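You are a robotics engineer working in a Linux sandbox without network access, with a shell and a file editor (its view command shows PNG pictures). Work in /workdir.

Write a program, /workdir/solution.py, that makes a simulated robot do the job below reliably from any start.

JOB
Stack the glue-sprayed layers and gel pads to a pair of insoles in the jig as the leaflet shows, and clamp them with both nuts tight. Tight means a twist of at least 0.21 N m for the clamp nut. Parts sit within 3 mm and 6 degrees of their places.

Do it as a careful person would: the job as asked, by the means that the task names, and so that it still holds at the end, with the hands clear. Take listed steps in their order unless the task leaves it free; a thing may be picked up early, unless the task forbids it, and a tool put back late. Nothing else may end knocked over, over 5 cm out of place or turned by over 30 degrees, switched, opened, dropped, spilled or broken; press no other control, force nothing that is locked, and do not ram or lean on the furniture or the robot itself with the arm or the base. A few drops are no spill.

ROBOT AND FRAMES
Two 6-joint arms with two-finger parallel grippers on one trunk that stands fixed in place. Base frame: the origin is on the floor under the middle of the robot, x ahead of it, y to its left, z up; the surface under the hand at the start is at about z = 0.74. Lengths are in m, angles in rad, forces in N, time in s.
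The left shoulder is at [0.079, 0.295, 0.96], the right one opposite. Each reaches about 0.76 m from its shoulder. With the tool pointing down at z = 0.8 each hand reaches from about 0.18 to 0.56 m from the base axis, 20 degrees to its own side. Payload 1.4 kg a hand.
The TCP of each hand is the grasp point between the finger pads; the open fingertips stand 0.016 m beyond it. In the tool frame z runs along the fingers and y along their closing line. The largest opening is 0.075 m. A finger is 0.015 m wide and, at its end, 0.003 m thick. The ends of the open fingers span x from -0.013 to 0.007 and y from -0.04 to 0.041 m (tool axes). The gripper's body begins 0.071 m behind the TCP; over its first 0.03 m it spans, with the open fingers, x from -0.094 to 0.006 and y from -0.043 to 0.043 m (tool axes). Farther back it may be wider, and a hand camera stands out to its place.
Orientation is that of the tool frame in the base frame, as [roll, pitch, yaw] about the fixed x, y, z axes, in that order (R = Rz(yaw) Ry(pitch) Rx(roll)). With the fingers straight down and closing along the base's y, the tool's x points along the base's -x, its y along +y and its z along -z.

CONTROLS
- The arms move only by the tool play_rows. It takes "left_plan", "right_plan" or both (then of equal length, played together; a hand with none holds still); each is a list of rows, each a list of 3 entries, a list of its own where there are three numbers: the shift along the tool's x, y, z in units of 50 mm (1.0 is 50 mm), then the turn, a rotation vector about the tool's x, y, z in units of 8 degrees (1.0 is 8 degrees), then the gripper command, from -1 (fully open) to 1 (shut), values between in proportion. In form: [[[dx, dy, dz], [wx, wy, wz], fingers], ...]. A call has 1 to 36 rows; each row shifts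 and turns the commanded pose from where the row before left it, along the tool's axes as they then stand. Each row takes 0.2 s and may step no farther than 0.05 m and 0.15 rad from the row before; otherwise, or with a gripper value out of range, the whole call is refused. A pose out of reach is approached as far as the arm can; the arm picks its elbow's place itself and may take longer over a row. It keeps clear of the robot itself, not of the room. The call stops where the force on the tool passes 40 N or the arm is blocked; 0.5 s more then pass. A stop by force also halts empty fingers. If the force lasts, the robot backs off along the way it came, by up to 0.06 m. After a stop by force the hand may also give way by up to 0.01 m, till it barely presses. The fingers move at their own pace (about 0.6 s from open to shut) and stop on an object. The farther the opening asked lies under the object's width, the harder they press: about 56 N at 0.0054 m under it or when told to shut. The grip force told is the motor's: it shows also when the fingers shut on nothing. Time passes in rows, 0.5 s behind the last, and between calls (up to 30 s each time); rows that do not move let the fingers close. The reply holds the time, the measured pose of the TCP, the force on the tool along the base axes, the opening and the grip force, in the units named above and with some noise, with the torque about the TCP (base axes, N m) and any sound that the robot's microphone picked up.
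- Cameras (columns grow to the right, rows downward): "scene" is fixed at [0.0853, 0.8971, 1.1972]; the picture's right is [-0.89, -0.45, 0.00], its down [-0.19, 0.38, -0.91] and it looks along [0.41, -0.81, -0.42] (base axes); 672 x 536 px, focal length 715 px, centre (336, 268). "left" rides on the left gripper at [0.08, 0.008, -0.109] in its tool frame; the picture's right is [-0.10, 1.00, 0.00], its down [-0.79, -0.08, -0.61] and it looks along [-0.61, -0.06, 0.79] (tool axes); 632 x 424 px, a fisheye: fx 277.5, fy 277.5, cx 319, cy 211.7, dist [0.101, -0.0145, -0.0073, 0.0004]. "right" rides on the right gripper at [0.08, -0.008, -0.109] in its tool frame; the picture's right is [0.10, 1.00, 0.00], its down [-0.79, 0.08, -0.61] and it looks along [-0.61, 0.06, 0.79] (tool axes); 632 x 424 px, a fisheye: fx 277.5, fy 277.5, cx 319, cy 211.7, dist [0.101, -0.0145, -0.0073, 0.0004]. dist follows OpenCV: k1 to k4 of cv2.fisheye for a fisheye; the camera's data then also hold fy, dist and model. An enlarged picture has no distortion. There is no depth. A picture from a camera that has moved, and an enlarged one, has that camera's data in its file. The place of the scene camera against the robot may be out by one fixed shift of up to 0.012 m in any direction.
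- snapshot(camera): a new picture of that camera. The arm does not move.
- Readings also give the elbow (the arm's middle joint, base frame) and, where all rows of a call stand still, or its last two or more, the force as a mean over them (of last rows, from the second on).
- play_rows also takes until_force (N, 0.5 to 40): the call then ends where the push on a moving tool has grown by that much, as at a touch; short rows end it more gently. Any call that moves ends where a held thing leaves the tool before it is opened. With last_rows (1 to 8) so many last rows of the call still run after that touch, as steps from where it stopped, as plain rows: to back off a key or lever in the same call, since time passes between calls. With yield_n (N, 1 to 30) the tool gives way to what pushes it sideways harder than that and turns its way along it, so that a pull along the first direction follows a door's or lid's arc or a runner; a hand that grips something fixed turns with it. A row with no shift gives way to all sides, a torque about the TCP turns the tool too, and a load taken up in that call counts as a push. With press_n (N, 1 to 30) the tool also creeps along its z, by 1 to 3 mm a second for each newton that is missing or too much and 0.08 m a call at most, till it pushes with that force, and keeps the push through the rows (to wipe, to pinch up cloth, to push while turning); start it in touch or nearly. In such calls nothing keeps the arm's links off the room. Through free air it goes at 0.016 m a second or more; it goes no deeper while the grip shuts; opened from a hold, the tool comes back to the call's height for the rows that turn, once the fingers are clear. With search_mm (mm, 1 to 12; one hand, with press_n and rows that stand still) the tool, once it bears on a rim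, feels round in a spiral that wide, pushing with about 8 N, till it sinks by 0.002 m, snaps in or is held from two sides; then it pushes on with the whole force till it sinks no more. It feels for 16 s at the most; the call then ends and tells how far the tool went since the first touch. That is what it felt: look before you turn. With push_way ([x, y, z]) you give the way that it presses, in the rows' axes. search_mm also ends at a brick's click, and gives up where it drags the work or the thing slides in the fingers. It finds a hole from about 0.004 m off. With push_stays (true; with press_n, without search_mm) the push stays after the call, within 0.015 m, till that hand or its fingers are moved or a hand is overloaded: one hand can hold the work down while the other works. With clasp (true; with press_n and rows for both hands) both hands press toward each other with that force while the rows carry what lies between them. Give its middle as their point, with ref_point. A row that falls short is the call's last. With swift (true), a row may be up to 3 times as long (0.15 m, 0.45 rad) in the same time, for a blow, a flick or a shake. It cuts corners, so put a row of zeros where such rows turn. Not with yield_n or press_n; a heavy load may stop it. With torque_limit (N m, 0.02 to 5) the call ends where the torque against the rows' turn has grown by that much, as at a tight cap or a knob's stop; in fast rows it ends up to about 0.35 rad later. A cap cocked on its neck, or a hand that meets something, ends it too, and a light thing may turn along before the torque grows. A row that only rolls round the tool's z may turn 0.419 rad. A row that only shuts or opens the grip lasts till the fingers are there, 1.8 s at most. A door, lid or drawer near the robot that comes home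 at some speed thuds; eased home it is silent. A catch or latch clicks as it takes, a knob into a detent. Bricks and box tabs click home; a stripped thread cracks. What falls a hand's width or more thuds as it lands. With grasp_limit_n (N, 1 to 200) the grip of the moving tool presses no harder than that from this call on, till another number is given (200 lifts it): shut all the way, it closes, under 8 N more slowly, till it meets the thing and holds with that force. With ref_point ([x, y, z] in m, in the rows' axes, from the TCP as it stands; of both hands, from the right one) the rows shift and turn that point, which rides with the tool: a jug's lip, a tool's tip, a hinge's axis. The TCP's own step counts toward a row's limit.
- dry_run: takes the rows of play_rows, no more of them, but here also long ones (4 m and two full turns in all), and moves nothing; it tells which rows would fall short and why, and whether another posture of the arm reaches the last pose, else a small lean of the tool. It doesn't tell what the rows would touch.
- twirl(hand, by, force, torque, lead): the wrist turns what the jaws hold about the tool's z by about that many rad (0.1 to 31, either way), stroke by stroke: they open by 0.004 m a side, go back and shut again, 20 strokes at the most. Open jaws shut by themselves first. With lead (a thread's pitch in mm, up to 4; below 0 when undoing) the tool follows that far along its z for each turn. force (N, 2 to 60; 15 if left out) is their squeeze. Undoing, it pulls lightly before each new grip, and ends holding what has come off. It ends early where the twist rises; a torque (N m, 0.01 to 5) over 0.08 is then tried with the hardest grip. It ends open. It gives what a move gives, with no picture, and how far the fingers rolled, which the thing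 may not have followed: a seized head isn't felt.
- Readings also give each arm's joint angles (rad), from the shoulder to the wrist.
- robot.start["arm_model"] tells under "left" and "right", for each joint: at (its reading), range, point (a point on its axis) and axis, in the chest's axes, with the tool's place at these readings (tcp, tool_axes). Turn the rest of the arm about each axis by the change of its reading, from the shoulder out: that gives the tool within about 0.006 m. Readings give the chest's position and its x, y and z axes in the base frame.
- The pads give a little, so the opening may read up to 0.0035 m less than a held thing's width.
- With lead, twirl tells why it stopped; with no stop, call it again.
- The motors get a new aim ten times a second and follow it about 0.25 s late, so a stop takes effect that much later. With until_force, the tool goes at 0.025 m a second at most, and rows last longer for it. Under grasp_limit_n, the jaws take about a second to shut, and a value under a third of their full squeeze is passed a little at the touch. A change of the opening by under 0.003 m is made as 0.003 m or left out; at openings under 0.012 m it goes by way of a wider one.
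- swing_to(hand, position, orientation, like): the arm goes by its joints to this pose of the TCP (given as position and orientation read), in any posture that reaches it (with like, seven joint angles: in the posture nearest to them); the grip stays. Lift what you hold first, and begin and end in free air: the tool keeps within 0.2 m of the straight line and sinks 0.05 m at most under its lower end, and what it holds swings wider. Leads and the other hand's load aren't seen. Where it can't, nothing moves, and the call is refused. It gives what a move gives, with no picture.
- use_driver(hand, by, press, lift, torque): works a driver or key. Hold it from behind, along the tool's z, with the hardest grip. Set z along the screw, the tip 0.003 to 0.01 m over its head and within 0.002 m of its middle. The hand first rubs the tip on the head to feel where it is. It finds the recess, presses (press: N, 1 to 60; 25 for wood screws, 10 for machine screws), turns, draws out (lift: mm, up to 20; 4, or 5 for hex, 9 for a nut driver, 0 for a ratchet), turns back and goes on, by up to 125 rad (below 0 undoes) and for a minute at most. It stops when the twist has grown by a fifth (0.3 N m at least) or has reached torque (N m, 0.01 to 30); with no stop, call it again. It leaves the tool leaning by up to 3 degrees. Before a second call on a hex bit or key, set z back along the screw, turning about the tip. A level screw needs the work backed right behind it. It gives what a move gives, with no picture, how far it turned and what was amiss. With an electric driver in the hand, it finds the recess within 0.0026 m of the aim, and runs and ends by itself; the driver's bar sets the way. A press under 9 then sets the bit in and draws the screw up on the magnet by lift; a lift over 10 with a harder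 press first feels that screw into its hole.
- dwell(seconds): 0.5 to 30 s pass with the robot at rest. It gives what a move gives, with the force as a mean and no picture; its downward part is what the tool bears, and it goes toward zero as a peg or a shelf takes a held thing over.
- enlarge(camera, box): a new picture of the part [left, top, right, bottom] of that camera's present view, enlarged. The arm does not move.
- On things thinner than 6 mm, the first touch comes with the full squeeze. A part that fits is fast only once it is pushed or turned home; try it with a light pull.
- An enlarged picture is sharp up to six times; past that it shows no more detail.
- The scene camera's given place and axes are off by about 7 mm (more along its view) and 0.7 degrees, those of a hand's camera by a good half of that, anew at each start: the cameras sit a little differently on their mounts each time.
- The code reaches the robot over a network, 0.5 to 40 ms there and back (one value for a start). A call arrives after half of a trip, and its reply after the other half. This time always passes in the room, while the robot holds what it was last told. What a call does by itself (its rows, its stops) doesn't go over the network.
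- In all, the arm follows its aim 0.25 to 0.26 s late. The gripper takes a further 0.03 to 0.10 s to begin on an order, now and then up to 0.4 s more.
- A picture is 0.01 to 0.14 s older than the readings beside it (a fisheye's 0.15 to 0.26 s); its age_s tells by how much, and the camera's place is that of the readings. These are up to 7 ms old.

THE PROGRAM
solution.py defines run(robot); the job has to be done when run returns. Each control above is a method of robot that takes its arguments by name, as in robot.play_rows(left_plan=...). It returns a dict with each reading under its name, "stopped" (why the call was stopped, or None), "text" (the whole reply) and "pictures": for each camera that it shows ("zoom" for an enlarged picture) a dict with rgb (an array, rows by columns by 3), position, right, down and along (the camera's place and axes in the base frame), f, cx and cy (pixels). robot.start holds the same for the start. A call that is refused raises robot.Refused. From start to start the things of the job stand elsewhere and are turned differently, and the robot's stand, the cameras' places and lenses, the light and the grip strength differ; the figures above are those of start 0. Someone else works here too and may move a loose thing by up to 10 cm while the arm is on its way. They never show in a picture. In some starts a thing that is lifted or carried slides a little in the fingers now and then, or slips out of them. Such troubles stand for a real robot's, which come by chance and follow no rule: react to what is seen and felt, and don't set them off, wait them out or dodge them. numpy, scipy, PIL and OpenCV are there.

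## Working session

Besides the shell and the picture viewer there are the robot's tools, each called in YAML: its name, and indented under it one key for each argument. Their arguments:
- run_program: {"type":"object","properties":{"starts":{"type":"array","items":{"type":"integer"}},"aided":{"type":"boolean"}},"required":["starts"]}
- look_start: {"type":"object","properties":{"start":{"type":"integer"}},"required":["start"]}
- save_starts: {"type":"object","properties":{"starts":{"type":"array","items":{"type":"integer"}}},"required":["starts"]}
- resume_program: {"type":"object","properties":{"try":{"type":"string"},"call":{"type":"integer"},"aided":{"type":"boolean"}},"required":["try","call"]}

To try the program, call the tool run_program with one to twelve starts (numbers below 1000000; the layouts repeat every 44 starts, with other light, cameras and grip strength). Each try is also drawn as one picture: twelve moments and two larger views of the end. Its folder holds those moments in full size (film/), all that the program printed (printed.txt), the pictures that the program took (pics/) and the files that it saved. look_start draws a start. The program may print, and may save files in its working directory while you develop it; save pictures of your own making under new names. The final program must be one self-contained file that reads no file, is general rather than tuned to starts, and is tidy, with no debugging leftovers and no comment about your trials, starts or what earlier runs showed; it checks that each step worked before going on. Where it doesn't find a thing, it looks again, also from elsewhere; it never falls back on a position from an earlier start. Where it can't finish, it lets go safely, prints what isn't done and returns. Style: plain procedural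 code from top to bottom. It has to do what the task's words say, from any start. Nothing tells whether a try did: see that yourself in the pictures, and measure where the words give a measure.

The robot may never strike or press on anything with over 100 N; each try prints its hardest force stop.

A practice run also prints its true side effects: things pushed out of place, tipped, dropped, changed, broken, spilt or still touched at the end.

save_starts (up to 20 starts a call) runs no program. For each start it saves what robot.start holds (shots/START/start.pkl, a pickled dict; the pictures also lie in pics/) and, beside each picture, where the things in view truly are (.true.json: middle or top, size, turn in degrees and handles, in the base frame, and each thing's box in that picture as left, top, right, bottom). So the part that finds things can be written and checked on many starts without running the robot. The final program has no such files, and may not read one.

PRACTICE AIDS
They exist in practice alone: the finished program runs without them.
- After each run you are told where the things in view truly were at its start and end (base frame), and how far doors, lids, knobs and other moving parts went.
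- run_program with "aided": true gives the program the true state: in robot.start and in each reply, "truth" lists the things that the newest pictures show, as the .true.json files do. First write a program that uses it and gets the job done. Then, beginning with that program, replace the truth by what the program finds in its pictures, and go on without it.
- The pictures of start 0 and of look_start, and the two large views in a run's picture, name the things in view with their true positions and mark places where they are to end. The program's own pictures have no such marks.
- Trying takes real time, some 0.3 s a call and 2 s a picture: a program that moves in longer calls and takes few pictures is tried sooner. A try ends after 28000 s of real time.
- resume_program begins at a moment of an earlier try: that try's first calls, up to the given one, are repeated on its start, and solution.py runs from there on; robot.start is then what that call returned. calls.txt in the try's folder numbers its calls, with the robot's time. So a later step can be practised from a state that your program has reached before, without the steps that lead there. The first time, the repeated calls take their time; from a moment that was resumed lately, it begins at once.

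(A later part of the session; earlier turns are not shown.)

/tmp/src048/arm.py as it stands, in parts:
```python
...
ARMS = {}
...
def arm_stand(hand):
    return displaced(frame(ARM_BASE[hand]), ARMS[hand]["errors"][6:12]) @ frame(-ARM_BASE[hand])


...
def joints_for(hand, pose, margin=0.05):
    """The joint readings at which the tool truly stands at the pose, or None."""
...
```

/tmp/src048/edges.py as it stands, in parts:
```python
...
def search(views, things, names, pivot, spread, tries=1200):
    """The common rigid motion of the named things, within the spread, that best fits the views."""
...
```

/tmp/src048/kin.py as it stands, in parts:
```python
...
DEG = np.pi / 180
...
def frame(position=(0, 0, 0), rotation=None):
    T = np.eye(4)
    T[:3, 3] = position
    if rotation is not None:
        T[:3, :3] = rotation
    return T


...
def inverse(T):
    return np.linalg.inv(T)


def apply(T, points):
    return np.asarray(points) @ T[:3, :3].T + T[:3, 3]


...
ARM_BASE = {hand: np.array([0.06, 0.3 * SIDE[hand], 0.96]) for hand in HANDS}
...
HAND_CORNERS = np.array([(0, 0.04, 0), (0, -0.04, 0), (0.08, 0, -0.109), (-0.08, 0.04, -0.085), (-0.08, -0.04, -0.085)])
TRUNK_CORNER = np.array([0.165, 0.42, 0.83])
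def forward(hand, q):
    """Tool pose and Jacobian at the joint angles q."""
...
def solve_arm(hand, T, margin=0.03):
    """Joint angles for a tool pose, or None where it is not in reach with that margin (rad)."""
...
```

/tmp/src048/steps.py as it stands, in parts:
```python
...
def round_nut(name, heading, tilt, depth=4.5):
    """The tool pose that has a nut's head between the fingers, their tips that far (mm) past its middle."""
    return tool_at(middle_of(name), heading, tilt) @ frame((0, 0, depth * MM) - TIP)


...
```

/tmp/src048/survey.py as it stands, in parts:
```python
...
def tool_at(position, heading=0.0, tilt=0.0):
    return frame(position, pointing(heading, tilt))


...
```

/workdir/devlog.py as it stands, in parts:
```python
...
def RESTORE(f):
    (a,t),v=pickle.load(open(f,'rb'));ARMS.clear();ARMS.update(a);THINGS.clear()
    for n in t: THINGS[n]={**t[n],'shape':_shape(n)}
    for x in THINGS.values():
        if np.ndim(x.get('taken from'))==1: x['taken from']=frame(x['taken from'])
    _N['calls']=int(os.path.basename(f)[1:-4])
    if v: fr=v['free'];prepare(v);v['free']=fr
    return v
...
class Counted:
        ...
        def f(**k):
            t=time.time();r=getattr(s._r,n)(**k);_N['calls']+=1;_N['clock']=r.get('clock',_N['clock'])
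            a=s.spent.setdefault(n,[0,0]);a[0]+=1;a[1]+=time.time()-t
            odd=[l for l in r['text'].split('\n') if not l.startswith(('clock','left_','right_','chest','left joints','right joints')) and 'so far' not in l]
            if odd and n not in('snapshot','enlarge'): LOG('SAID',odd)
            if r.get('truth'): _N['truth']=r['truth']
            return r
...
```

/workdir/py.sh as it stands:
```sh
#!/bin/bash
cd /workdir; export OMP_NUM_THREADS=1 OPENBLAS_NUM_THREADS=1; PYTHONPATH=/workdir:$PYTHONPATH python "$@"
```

View /workdir/runs/048_start16/film.png

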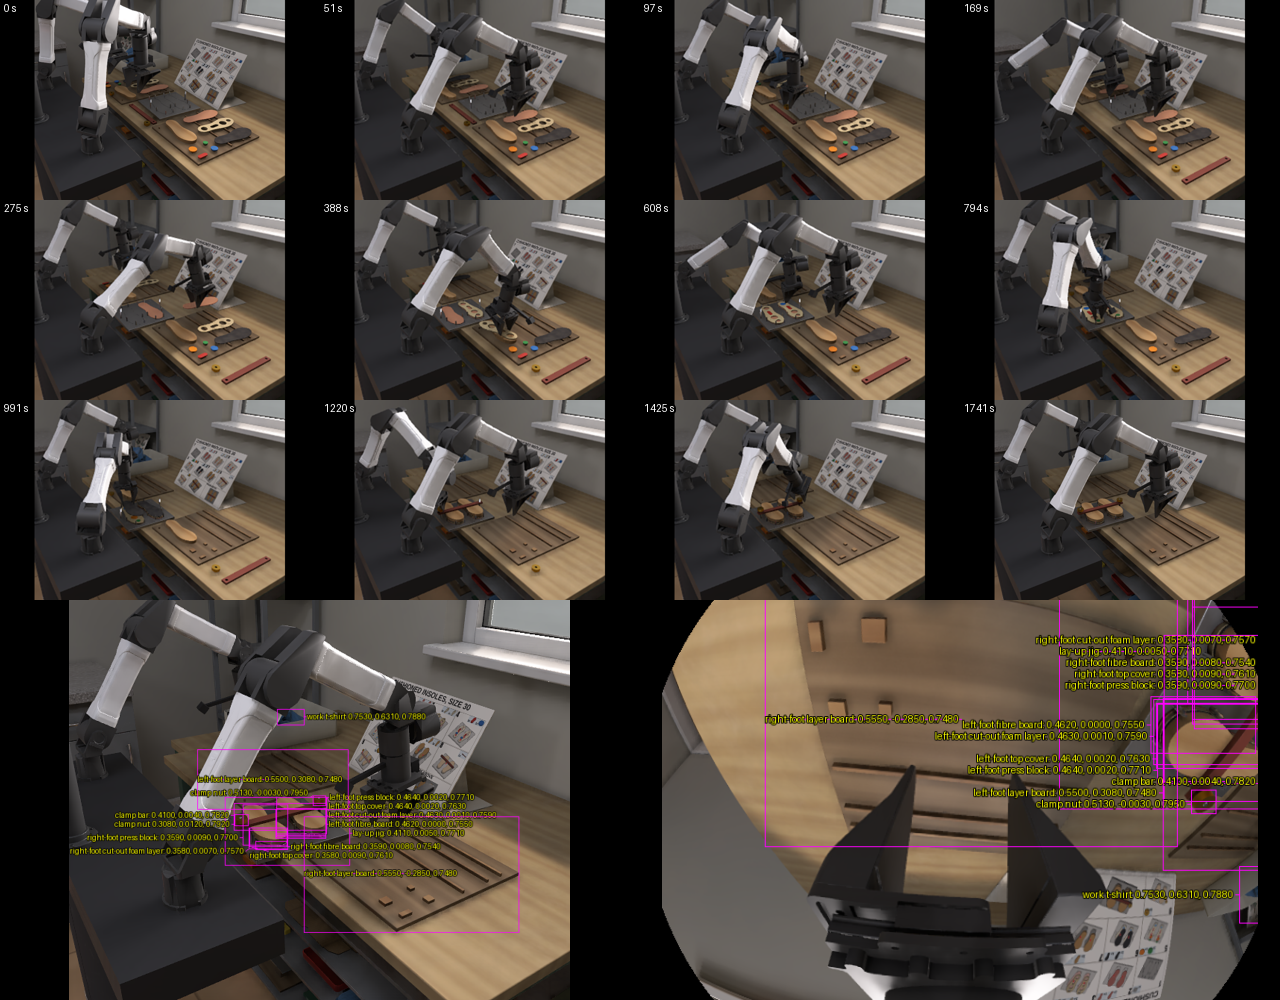

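```bash
cd /workdir && grep "TRUE" runs/048_start16/log.txt | cut -c1-110; grep -E "NUT|TWISTS|MISHAP|checkpoint (left|right) nut" runs/048_start16/log.txt | cut -c1-170 | tail -62
```

```text
[35] TRUE left nut [0.576, 0.01, 0.772] 176.00 
[55] TRUE right nut [0.576, 0.01, 0.772] 176.00 
[73] TRUE bar [0.576, 0.01, 0.772] 176.00 
[103] TRUE jig [0.411, 0.005, 0.771] 176.00 
[122] TRUE left board [0.411, 0.005, 0.771] 176.00 left board+1 1.4,52.2,15,1,1
[153] TRUE right board [0.411, 0.005, 0.771] 176.00 left board+1 1.4,52.2,15,1,1 | right board-1 -0.4,-52.2,14
[167] TRUE left foam [0.411, 0.005, 0.771] 176.00 left board+1 1.4,52.2,15,1,1 | left foam+1 -0.7,53.1,19,1,1 
[198] TRUE right foam [0.411, 0.005, 0.771] 176.00 left board+1 1.4,52.2,15,1,1 | left foam+1 -0.7,53.1,19,1,1
[224] TRUE left arch [0.411, 0.005, 0.771] 176.00 left board+1 1.4,52.2,15,1,1 | left foam+1 -0.7,53.1,19,1,1 
[266] TRUE right arch [0.411, 0.005, 0.771] 176.00 left board+1 1.4,52.2,15,1,1 | left foam+1 -0.7,53.1,19,1,1
[298] TRUE left heel [0.411, 0.005, 0.771] 176.00 left board+1 0.4,51.2,15,1,1 | left foam+1 -0.7,53.1,19,1,1 
[339] TRUE right heel [0.411, 0.005, 0.771] 176.00 left board+1 0.4,51.2,15,1,1 | left foam+1 -0.7,53.1,19,1,1
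[381] TRUE left toe [0.411, 0.005, 0.771] 176.00 left board+1 1.4,51.2,15,2,1 | left foam+1 -0.7,53.1,19,1,1 |
[401] TRUE right toe [0.411, 0.005, 0.771] 176.00 left board+1 1.4,51.2,15,2,1 | left foam+1 -0.7,53.1,19,1,1 
[431] TRUE left ball [0.411, 0.005, 0.771] 176.00 left board+1 1.4,51.2,15,2,1 | left foam+1 -0.7,53.1,19,1,1 
[450] TRUE right ball [0.411, 0.005, 0.771] 176.00 left board+1 1.4,51.2,15,2,1 | left foam+1 -0.7,53.1,19,1,1
[467] TRUE left cover [0.411, 0.005, 0.771] 176.00 left board+1 1.4,51.2,15,2,1 | left foam+1 -0.6,52.1,19,1,1
[500] TRUE right cover [0.411, 0.005, 0.771] 176.00 left board+1 1.4,51.2,15,2,1 | left foam+1 -0.6,52.1,19,1,
[514] TRUE left block [0.411, 0.005, 0.771] 176.00 left board+1 1.4,51.2,15,2,1 | left foam+1 -0.6,52.1,19,1,1
[530] TRUE right block [0.411, 0.005, 0.771] 176.00 left board+1 1.4,51.2,15,2,1 | left foam+1 -0.6,52.1,19,1,
[554] TRUE bar [0.411, 0.005, 0.771] 176.00 left board+1 1.4,51.2,15,2,1 | left foam+1 -0.6,52.1,19,1,1 | left
[608] TRUE left nut [0.411, 0.005, 0.771] 176.00 left board+1 1.4,51.2,15,2,1 | left foam+1 -0.6,52.1,19,1,1 |
[719] TRUE right nut [0.411, 0.005, 0.771] 176.00 left board+1 1.5,50.2,15,2,1 | left foam+1 0.4,52.2,19,1,1 |
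[755] TRUE left nut [0.411, 0.005, 0.771] 176.00 left board+1 1.5,50.2,15,1,1 | left foam+1 0.4,52.2,19,1,1 | 
[792] TRUE right nut [0.411, 0.004, 0.771] 176.00 left board+1 1.5,50.2,15,1,1 | left foam+1 -0.6,51.1,19,1,1 
[815] TRUE left nut [0.41, 0.004, 0.771] 176.00 left board+1 1.4,51.2,15,1,1 | left foam+1 -0.6,52.1,19,1,1 | 
[832] TRUE right nut [0.41, 0.004, 0.771] 176.00 left board+1 1.4,51.2,15,1,1 | left foam+1 -0.6,52.1,19,1,1 |
[856] TRUE left nut [0.411, 0.005, 0.771] 176.00 left board+1 1.4,51.2,15,1,1 | left foam+1 0.4,52.2,19,0,1 | 
[879] TRUE right nut [0.411, 0.005, 0.771] 176.00 left board+1 1.4,51.2,15,1,1 | left foam+1 0.4,52.2,19,0,1 |
[897] TRUE left nut [0.411, 0.005, 0.771] 176.00 left board+1 1.4,51.2,15,1,1 | left foam+1 0.4,52.2,19,0,1 | 
[55] === checkpoint right nut clock 108.60 real 184 cpu 27
[577] NUT 133/0.92 [-0.7 -1.2 53.2] [407 2.9] -95.82 4.46 40.43
[582] NUT 139/0.88 [-0.2 -0.2 52.0] [407 2.7] -95.76 4.16 40.37
[587] NUT 139/0.82 [-0.1 -0.1 51.2] [407 2.7] -95.73 3.60 39.90
[592] NUT 133/0.91 [-0.2 -0.2 50.8] [407 2.5] -95.69 3.13 39.57
[597] NUT 139/0.92 [-0.2 -0.2 49.9] [407 2.3] -95.59 2.76 39.21
[603] NUT 133/0.99 [-0.9 -0.6 51.0] [407 2.0] -95.46 2.20 39.20
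[608] NUT 139/0.92 [-0.2 -0.2 48.7] [407 1.9] -95.39 2.17 39.23
[608] === checkpoint left nut clock 1235.00 real 2558 cpu 77
[633] NUT 156/0.87 [-0.0 -0.1 55.1] [408 2.5] -95.88 1.23 38.15
[639] NUT 157/0.84 [-0.1 -0.1 54.5] [409 2.8] -95.96 1.12 38.07
[645] NUT 157/0.78 [-0.2 -0.1 54.2] [409 3.0] -96.07 1.17 37.84
[651] NUT 162/0.81 [-0.0 -0.1 53.6] [409 3.2] -95.94 1.22 37.97
[658] NUT 157/0.83 [-0.0 -0.1 53.0] [410 3.2] -95.90 1.21 37.83
[664] NUT 163/0.85 [-0.1 -0.1 52.5] [410 3.3] -95.86 1.20 37.86
[670] NUT 162/0.78 [0.0 -0.1 52.0] [410 3.4] -95.88 1.35 37.77
[676] NUT 161/0.80 [-0.0 -0.1 51.6] [410 3.4] -95.90 1.34 37.76
[682] NUT 162/0.79 [0.1 -0.1 51.1] [410 3.5] -95.92 1.27 37.77
[688] NUT 161/0.86 [0.1 -0.1 50.7] [410 3.5] -95.89 1.26 37.79
[694] NUT 149/0.85 [-0.3 -0.1 49.4] [410 3.5] -95.89 1.36 37.76
[702] NUT 322/0.89 [0.1 -0.5 49.2] [411 4.0] -95.81 1.46 37.52
[710] NUT 163/0.97 [1.0 -0.6 49.1] [411 4.2] -95.90 1.63 37.70
[719] NUT 162/0.95 [0.9 -1.0 48.9] [411 4.4] -95.90 1.56 37.68
[719] === checkpoint right nut clock 1427.50 real 3390 cpu 87
[724] NUT 266/0.98 [-0.5 0.2 50.5] [411 4.0] -95.71 2.06 39.32
[727] NUT 139/0.90 [-0.1 -0.3 48.3] [411 4.0] -95.71 1.98 39.26
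[735] NUT 134/0.99 [-1.0 -1.0 49.8] [411 3.2] -95.36 1.94 39.61
[741] NUT 266/0.96 [-0.7 -0.5 49.0] [410 2.9] -95.30 1.55 39.58
[748] NUT 278/0.95 [-0.7 -0.5 48.3] [410 2.4] -95.12 1.85 39.60
[755] NUT 278/0.95 [-0.7 -0.5 48.1] [410 2.2] -95.05 1.75 39.54
[755] === checkpoint left nut clock 1493.40 real 3715 cpu 90
[760] NUT 310/0.81 [-0.5 -0.3 48.5] [410 1.9] -95.65 1.31 37.84
[764] NUT 162/0.96 [0.7 0.2 50.2] [410 1.9] -96.00 1.03 38.84
[770] NUT 156/0.90 [-0.1 -0.1 48.8] [410 2.2] -96.18 1.09 38.33
[772] MISHAP the fingers missed the right nut on its stud
[777] NUT 326/0.83 [-0.1 -0.4 48.5] [410 2.2] -96.18 1.35 37.97
[784] NUT 324/0.82 [0.0 -0.4 48.4] [410 2.7] -96.22 1.35 37.88
[792] NUT 160/0.97 [1.2 -0.3 47.6] [410 3.2] -96.29 1.50 38.00
[792] === checkpoint right nut clock 1554.20 real 3980 cpu 94
[797] NUT 266/0.97 [-0.5 0.2 48.8] [410 3.0] -96.22 2.10 39.60
[801] NUT 278/0.95 [-0.6 -0.4 48.6] [410 2.4] -96.02 1.93 39.85
[808] NUT 266/0.96 [-0.5 -0.3 47.8] [410 2.1] -95.92 2.48 39.58
[815] NUT 132/0.99 [-0.7 -0.9 47.4] [409 1.8] -95.77 2.52 39.84
[815] === checkpoint left nut clock 1602.00 real 4151 cpu 98
[820] NUT 300/0.83 [-0.5 -0.2 47.3] [409 1.4] -95.91 1.37 38.02
[824] NUT 300/0.76 [-0.1 -0.2 47.2] [410 1.8] -96.06 1.25 38.10
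[832] NUT 312/0.78 [0.2 -0.3 47.1] [410 1.8] -96.06 1.42 37.89
[832] === checkpoint right nut clock 1629.00 real 4202 cpu 99
[837] NUT 266/0.98 [-0.5 0.1 47.6] [409 1.3] -95.89 2.13 39.10
[841] NUT 262/0.89 [-0.5 -0.3 47.4] [409 1.1] -95.79 1.69 38.41
[848] NUT 260/0.97 [-0.4 0.1 47.0] [409 0.8] -95.71 1.88 38.60
[855] TWISTS (0.11 0.25 0.31 0.48 0.59)
[856] === checkpoint left nut clock 1674.20 real 4331 cpu 101
[862] NUT 330/0.78 [-0.5 -0.3 47.2] [410 1.6] -96.17 1.17 37.76
[866] NUT 322/0.84 [-0.1 -0.4 47.2] [410 2.1] -96.42 1.35 37.92
[874] NUT 314/0.77 [-0.4 -0.2 47.0] [410 1.9] -96.21 1.81 37.23
[878] TWISTS (0.20 0.57)
[879] === checkpoint right nut clock 1705.50 real 4392 cpu 102
[885] NUT 276/0.95 [-0.5 0.2 47.3] [409 1.5] -96.00 2.26 38.77
[889] NUT 274/0.96 [-0.4 0.1 47.0] [409 1.1] -95.84 2.03 39.01
[896] TWISTS (0.17 0.31 0.37 0.40 0.50 0.56)
[897] === checkpoint left nut clock 1731.00 real 4447 cpu 103
```

```bash
cd /workdir && sed -n '/^def push_jig/,/^def /p' /tmp/src046/steps.py; sed -n '/^def haul/,/^def /p' /tmp/src046/steps.py; grep -v TRUE runs/046_start7/log.txt | awk '/checkpoint right nut/{n++} n>=2' | grep -v " look " | cut -c1-170 | head -70
```

```text
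def push_jig(robot, first, name):
    """Pushes the jig back to its goal by its near edge, with the fingertips of both hands."""
    jig = THINGS[name]
    square = flat(0, 0, 0, wrap(4 * yaw_of(jig["pose"])) / 4 - yaw_of(jig["pose"]))
    for hand in (first, OTHER[first]):
        ARMS[hand]["opening"] = 0.015
        for tilt in np.arange(30, -1, -5) * DEG:
            edge = square @ tips_at(frame((-0.124, 0.088 * SIDE[hand], 6 * MM)), tilt)
            if reaches(hand, [frame((-0.015, 0, 0.02)) @ jig["pose"] @ edge]):
                break
        travel(robot, hand, frame((-0.01, 0, 0.02)) @ jig["pose"] @ edge)
        look(robot, hand)
        move(robot, hand, (frame((-0.006, 0, 0)) @ jig["pose"] @ edge, SLOW), (jig["pose"] @ edge, SLOW))
        settle(robot, hand, jig["pose"] @ edge, (4, 4, 1.5))
    haul(robot, jig["goal"] - jig["pose"][:3, 3])
    move_hands(robot, {hand: [(frame((-0.015, 0, 0.005)) @ tool_pose(hand), SLOW)] for hand in HANDS})
    refind_jig(robot)


def pull_needed():
def haul(robot, way):
    """Moves both hands, and the jig with them, along the way; each pushes as hard as it takes to keep up."""
    starts = {hand: tool_pose(hand) for hand in HANDS}
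    forces = {hand: 4 * unit(way) for hand in HANDS}
    shares = np.linspace(0, 1, int(np.linalg.norm(way) / 0.003) + 2)[1:]
    try:
        for part in np.array_split(shares, len(shares) // 5 + 1) + [shares[-1:]]:
            reply = play(robot, {hand: bearing(hand, [(frame(share * way) @ starts[hand], forces[hand]) for share in part])
                         for hand in HANDS})
            for hand in HANDS:
                short = apply(starts[hand], TIP) + part[-1] * way - apply(tool_pose(hand), TIP)
                LOG('haul', hand, short * 1000, forces[hand], np.array(reply[hand + "_force"]))
                forces[hand] = np.clip(forces[hand] + 100 * short, [-14, -2, -2], [14, 2, 2])
    finally:
        gone = sum(apply(tool_pose(hand), TIP) - apply(starts[hand], TIP) for hand in HANDS)
        shift_thing("jig", frame(gone * [0.5, 0.5, 0]))
    play(robot, {hand: rows_between(hand, ARMS[hand]["command"], at_rest(hand, link_angles(hand))) for hand in HANDS})


def refind_jig(robot):
[573] === checkpoint right nut clock 1128.30 real 1704 cpu 85
[575] NUT 135/0.83 [0.0 -0.0 49.8] [498 11.7] -0.26 0.44 38.74
[575] settled 0 [2.4 0.6 2.2]
[577] stroke 28.90 [-4.9 -3.6 0.7] 0.06 [3.7 0.2 1.6]
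[579] settled 0 [1.0 2.2 1.9]
[581] stroke 27.00 [-5.2 -3.2 0.3] 0.03 [2.9 0.2 0.9]
[584] NUT 134/0.84 [-0.1 -0.1 48.6] [498 11.7] -0.26 0.21 38.86
[585] settled 1 [0.4 -0.7 -0.5]
[587] stroke 27.00 [-6.4 -4.1 0.3] 0.03 [3.3 0.4 -1.5]
[590] settled 0 [-0.7 0.7 -0.2]
[592] stroke 28.50 [-6.0 -4.9 1.3] 0.08 [0.0 0.5 -1.0]
[596] NUT 123/0.82 [-0.1 -0.1 47.4] [498 11.7] -0.24 0.13 38.96
[596] settled 0 [-0.5 2.2 1.8]
[598] stroke 27.00 [-5.4 -4.2 1.0] 0.29 [2.7 -0.2 0.1]
[601] settled 0 [-1.5 1.0 -0.3]
[603] SAID (stopped in row 23 (right hand): the held thing left the tool; the commanded pose is now the measured one)
[607] NUT 125/0.78 [-0.0 -0.1 46.2] [498 12.3] -0.19 0.60 39.37
[607] settled 0 [-0.7 0.5 0.1]
[622] TWISTS (0.17 0.20 0.12 0.18 0.27 0.27 0.22 0.33 0.38 0.34 0.39 0.50 0.50 0.57)
[623] === checkpoint right nut clock 1224.10 real 2101 cpu 87
[628] NUT 134/0.73 [0.0 -0.1 49.6] [498 11.9] -0.24 0.90 39.38
[631] NUT 139/0.96 [-0.2 0.0 50.4] [498 12.0] -0.28 0.98 39.25
[631] settled 0 [-1.1 -0.2 -1.3]
[633] stroke 27.40 [7.7 -3.8 -0.7] 0.08 [0.3 -0.8 -1.9]
[635] settled 0 [-1.3 0.7 -1.6]
[637] stroke 27.40 [6.2 -3.0 -1.4] 0.11 [0.1 -0.7 -3.4]
[640] NUT 133/0.98 [-0.2 0.0 49.2] [498 12.1] -0.30 1.20 39.02
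[640] settled 0 [0.7 -1.4 0.2]
[642] stroke 28.10 [7.6 -3.9 -0.6] 0.09 [2.4 -0.6 -1.3]
[645] settled 0 [-0.1 0.1 -1.1]
[647] stroke 28.90 [5.7 -4.1 -2.2] 0.06 [1.6 -0.8 -2.8]
[651] NUT 139/0.99 [-0.1 -0.0 48.0] [498 12.2] -0.26 1.34 38.71
[651] settled 0 [0.8 -1.6 -0.7]
[653] stroke 28.90 [4.1 -3.5 -2.3] 0.14 [1.9 -1.1 -2.1]
[656] settled 0 [0.2 0.9 -1.5]
[658] SAID (stopped in row 29 (left hand): the held thing left the tool; the commanded pose is now the measured one)
[662] NUT 121/0.77 [-0.1 0.0 46.7] [498 12.1] -0.13 0.47 38.87
[662] settled 0 [0.3 -0.7 1.8]
[673] TWISTS (0.20 0.36 0.34 0.26 0.10 0.19 0.29 0.39 0.50 0.63)
[674] === checkpoint left nut clock 1331.40 real 2432 cpu 88
[679] NUT 121/0.77 [-0.0 -0.1 46.4] [497 12.7] -0.06 0.60 38.97
[682] NUT 123/0.71 [-0.0 -0.1 46.3] [497 12.8] -0.03 0.70 38.96
[682] settled 0 [-1.0 1.5 -2.0]
[686] TWISTS (0.15 0.46 0.58)
[687] === checkpoint right nut clock 1352.60 real 2454 cpu 89
[692] settled 0 [0.7 -1.3 1.0]
[695] settled 0 [-0.6 1.3 0.7]
[696] haul left [-25.1 8.5 -15.2] [4.0 -0.0 0.0] [-2.4 1.3 1.3]
[696] haul right [-23.6 -6.0 -14.4] [4.0 -0.0 0.0] [-3.1 -2.3 1.1]
[697] haul left [-3.0 1.4 -6.7] [1.5 0.8 -1.5] [-4.7 2.2 6.7]
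[697] haul right [-2.6 -1.0 -7.2] [1.6 -0.6 -1.4] [-5.6 -1.3 6.2]
[698] haul left [2.4 1.0 -6.6] [1.2 0.9 -2.0] [-5.6 1.3 7.6]
[698] haul right [2.2 -1.8 -7.0] [1.4 -0.7 -2.0] [-7.1 -0.8 9.3]
[699] haul left [4.5 1.0 -6.6] [1.4 1.0 -2.0] [-7.0 1.6 7.3]
[699] haul right [3.7 -1.5 -7.1] [1.6 -0.9 -2.0] [-7.7 -1.2 8.8]
[700] haul left [0.1 -0.2 -6.8] [1.9 1.1 -2.0] [-4.8 0.4 4.5]
[700] haul right [2.0 -0.9 -7.4] [2.0 -1.1 -2.0] [-5.1 -0.1 5.8]
[701] haul left [0.5 -0.0 -6.9] [1.9 1.1 -2.0] [-7.7 1.6 7.0]
[701] haul right [-0.8 0.4 -7.6] [2.2 -1.2 -2.0] [-7.4 -1.4 7.5]
[702] haul left [-0.4 -0.6 -7.1] [1.9 1.1 -2.0] [-6.7 1.6 6.0]
[702] haul right [-0.1 -0.0 -7.6] [2.1 -1.1 -2.0] [-8.4 -1.5 9.9]
[703] haul left [-5.1 -2.1 -7.0] [1.9 1.1 -2.0] [-1.7 0.2 8.5]
[703] haul right [-4.4 0.9 -7.6] [2.1 -1.1 -2.0] [-1.6 -0.9 5.2]
[710] JIG AT [604 15.4] -0.27 431/0.39
[710] UNFINISHED the jig isn't found
[713] === checkpoint end clock 1412.00 real 2511 cpu 91
```

```bash
cd /workdir && cat exp/b.py; cat > /tmp/b1.py <<'E'
from dev import *
d=pickle.load(open('runs/047_start13/body.pkl','rb'))
print(type(d),len(d))
it=d.items() if isinstance(d,dict) else d
for k,v in list(it)[:400]:
    hand,y,z,hd,tl=k
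    if v is None or v!=v: continue
    T=tool_at((v,y,z),hd*DEG,tl*DEG)
    c=apply(T,HAND_CORNERS);dist=np.linalg.norm(np.maximum(np.abs(c)-TRUNK_CORNER,0),axis=1);b=np.hypot(*(c-ARM_BASE[hand]).T[:2])
    if abs(y)<0.2: print(k,'%.3f'%v,'corner',dist.argmin(),'%.0f'%(dist.min()*1000),'base %.0f'%(b.min()*1000),np.round(c[dist.argmin()][[0,2]],3))
E
./py.sh /tmp/b1.py | head -90
```

```text
def run(robot):
    out=[]
    for hand in HANDS:
        reply=robot.dwell(seconds=.5)
        for y in ((0.45,0.3,0.2,0.1,0.0,-0.1,-0.18) if hand=='left' else (0.2,0,-0.15)):
          for z in (0.76,0.85,0.93):
            for heading,tilt in ((0,0),(0,20),(0,40),(0,-15),(50,0),(-50,0),(90,0),(-90,0),(50,20),(-50,20)):
                Y=y*SIDE[hand]
                h=radial(hand,np.array([.26,Y,0]))+heading*DEG
                poses=[tool_at((x,Y,z),h,tilt*DEG) for x in np.arange(0.42,0.12,-0.01)]
                poses=[p for p in poses if solve_arm(hand,p) is not None]
                if len(poses)<2: continue
                T0=forward(hand,read_joints(reply,hand))[0]
                ps=[T0]+poses
                steps=[inverse(A)@B for A,B in zip(ps,ps[1:])]
                rows=[[(T[:3,3]/.05).tolist(),(turn_vector(T[:3,:3])/(8*DEG)).tolist(),-1] for T in steps]
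                try: t=robot.dry_run(**{hand+'_plan':rows})['text']
                except robot.Refused as e: t='REF '+str(e)
                out.append((hand,y,z,heading,tilt,poses,t))
    pickle.dump(out,open('body.pkl','wb'))
    for o in out[30:34]: print(o[:5],o[6][:600])
<class 'list'> 282Traceback (most recent call last):
  File "/tmp/b1.py", line 5, in <module>
    for k,v in list(it)[:400]:
        ^^^
ValueError: too many values to unpack (expected 2)
```

```bash
cd /workdir && cat > /tmp/b1.py <<'E'
from dev import *
import re
d=pickle.load(open('runs/047_start13/body.pkl','rb'))
from collections import defaultdict
R=defaultdict(list)
for hand,y,z,hd,tl,poses,t in d:
    m=re.search(r"\(row (\d+): the arm would meet the robot's body; short by ([\d.]+) m",t)
    if not m or y>0.15: continue
    T=frame((float(m.group(2)),0,0))@poses[int(m.group(1))-1]
    c=apply(T,HAND_CORNERS);dist=np.linalg.norm(np.maximum(np.abs(c)-TRUNK_CORNER,0),axis=1)
    R[(z,hd,tl)].append('%s%.2f x%.0f c%d d%.0f(%.0f,%.0f)'%(hand[0],y,T[0,3]*1000,dist.argmin(),dist.min()*1000,*c[dist.argmin()][[0,2]]*1000))
for k in sorted(R): print(k,' | '.join(R[k]))
for k in (526,539):
  v=RESTORE('runs/048_start13/st/v%d.pkl'%k)
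  for nm,q in (('cmd',ARMS['right']['command']),('q',ARMS['right']['joints']),('goal',solve_arm('right',inverse(ARMS['right']["rest"] @ arm_stand('right')) @round_nut('right nut',0,10*DEG,6.5))),('goalq',joints_for('right',round_nut('right nut',0,10*DEG,6.5)))):
    T=forward('right',q)[0];print(nm,T[:3,3],apply(T,HAND_CORNERS)[2]*1000)
E
./py.sh /tmp/b1.py | head -90
```

```text
(0.76, -90, 0) l0.10 x275 c4 d29(190,845) | r0.00 x202 c1 d15(180,760)
(0.76, -50, 0) l0.10 x236 c4 d28(189,845)
(0.76, -50, 20) l0.10 x234 c1 d29(194,760) | l0.00 x244 c1 d41(206,760)
(0.76, 0, -15) l0.10 x202 c1 d9(174,760)
(0.76, 0, 0) l0.10 x214 c1 d21(186,760)
(0.76, 0, 20) l0.10 x262 c2 d18(182,835) | l0.00 x240 c2 d14(178,835) | r0.00 x240 c2 d14(178,835)
(0.76, 0, 40) l0.00 x251 c2 d13(178,792) | r0.00 x251 c2 d13(178,792)
(0.76, 50, 0) l0.10 x178 c0 d10(175,760) | l0.00 x177 c1 d8(173,760)
(0.76, 50, 20) l0.10 x304 c2 d27(192,835) | l0.00 x301 c2 d25(189,835) | r0.00 x244 c0 d41(206,760)
(0.76, 90, 0) l0.10 x212 c0 d19(184,760) | l0.00 x201 c0 d14(179,760)
(0.85, -90, 0) l0.10 x214 c1 d29(186,850)
(0.85, -50, 0) l0.10 x211 c1 d21(171,850)
(0.85, -50, 20) l0.10 x210 c1 d21(170,850)
(0.85, 0, -15) l0.10 x200 c1 d21(172,850)
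(0.85, 0, 0) l0.10 x200 c1 d21(172,850)
(0.85, 0, 20) l0.10 x201 c1 d21(173,850)
(0.85, 0, 40) l0.00 x209 c1 d23(176,850) | r0.00 x209 c0 d23(176,850)
(0.85, 50, 0) l0.10 x175 c0 d21(172,850)
(0.85, 50, 20) l0.10 x179 c0 d23(176,850)
(0.85, 90, 0) l0.10 x200 c0 d21(172,850)
cmd [ 0.279 -0.073  0.788] [178.566 -66.152 878.627]
q [ 0.282 -0.069  0.797] [180.763 -64.869 887.15 ]
goal [ 0.271 -0.073  0.765] [174.194 -75.35  858.827]
goalq [ 0.279 -0.071  0.766] [178.584 -70.175 855.917]
cmd [ 0.276 -0.072  0.788] [175.982 -69.151 879.431]
q [ 0.28  -0.07   0.794] [179.419 -67.162 884.207]
goal [ 0.271 -0.073  0.765] [174.697 -75.25  860.243]
goalq [ 0.279 -0.071  0.766] [179.059 -70.101 857.317]
```

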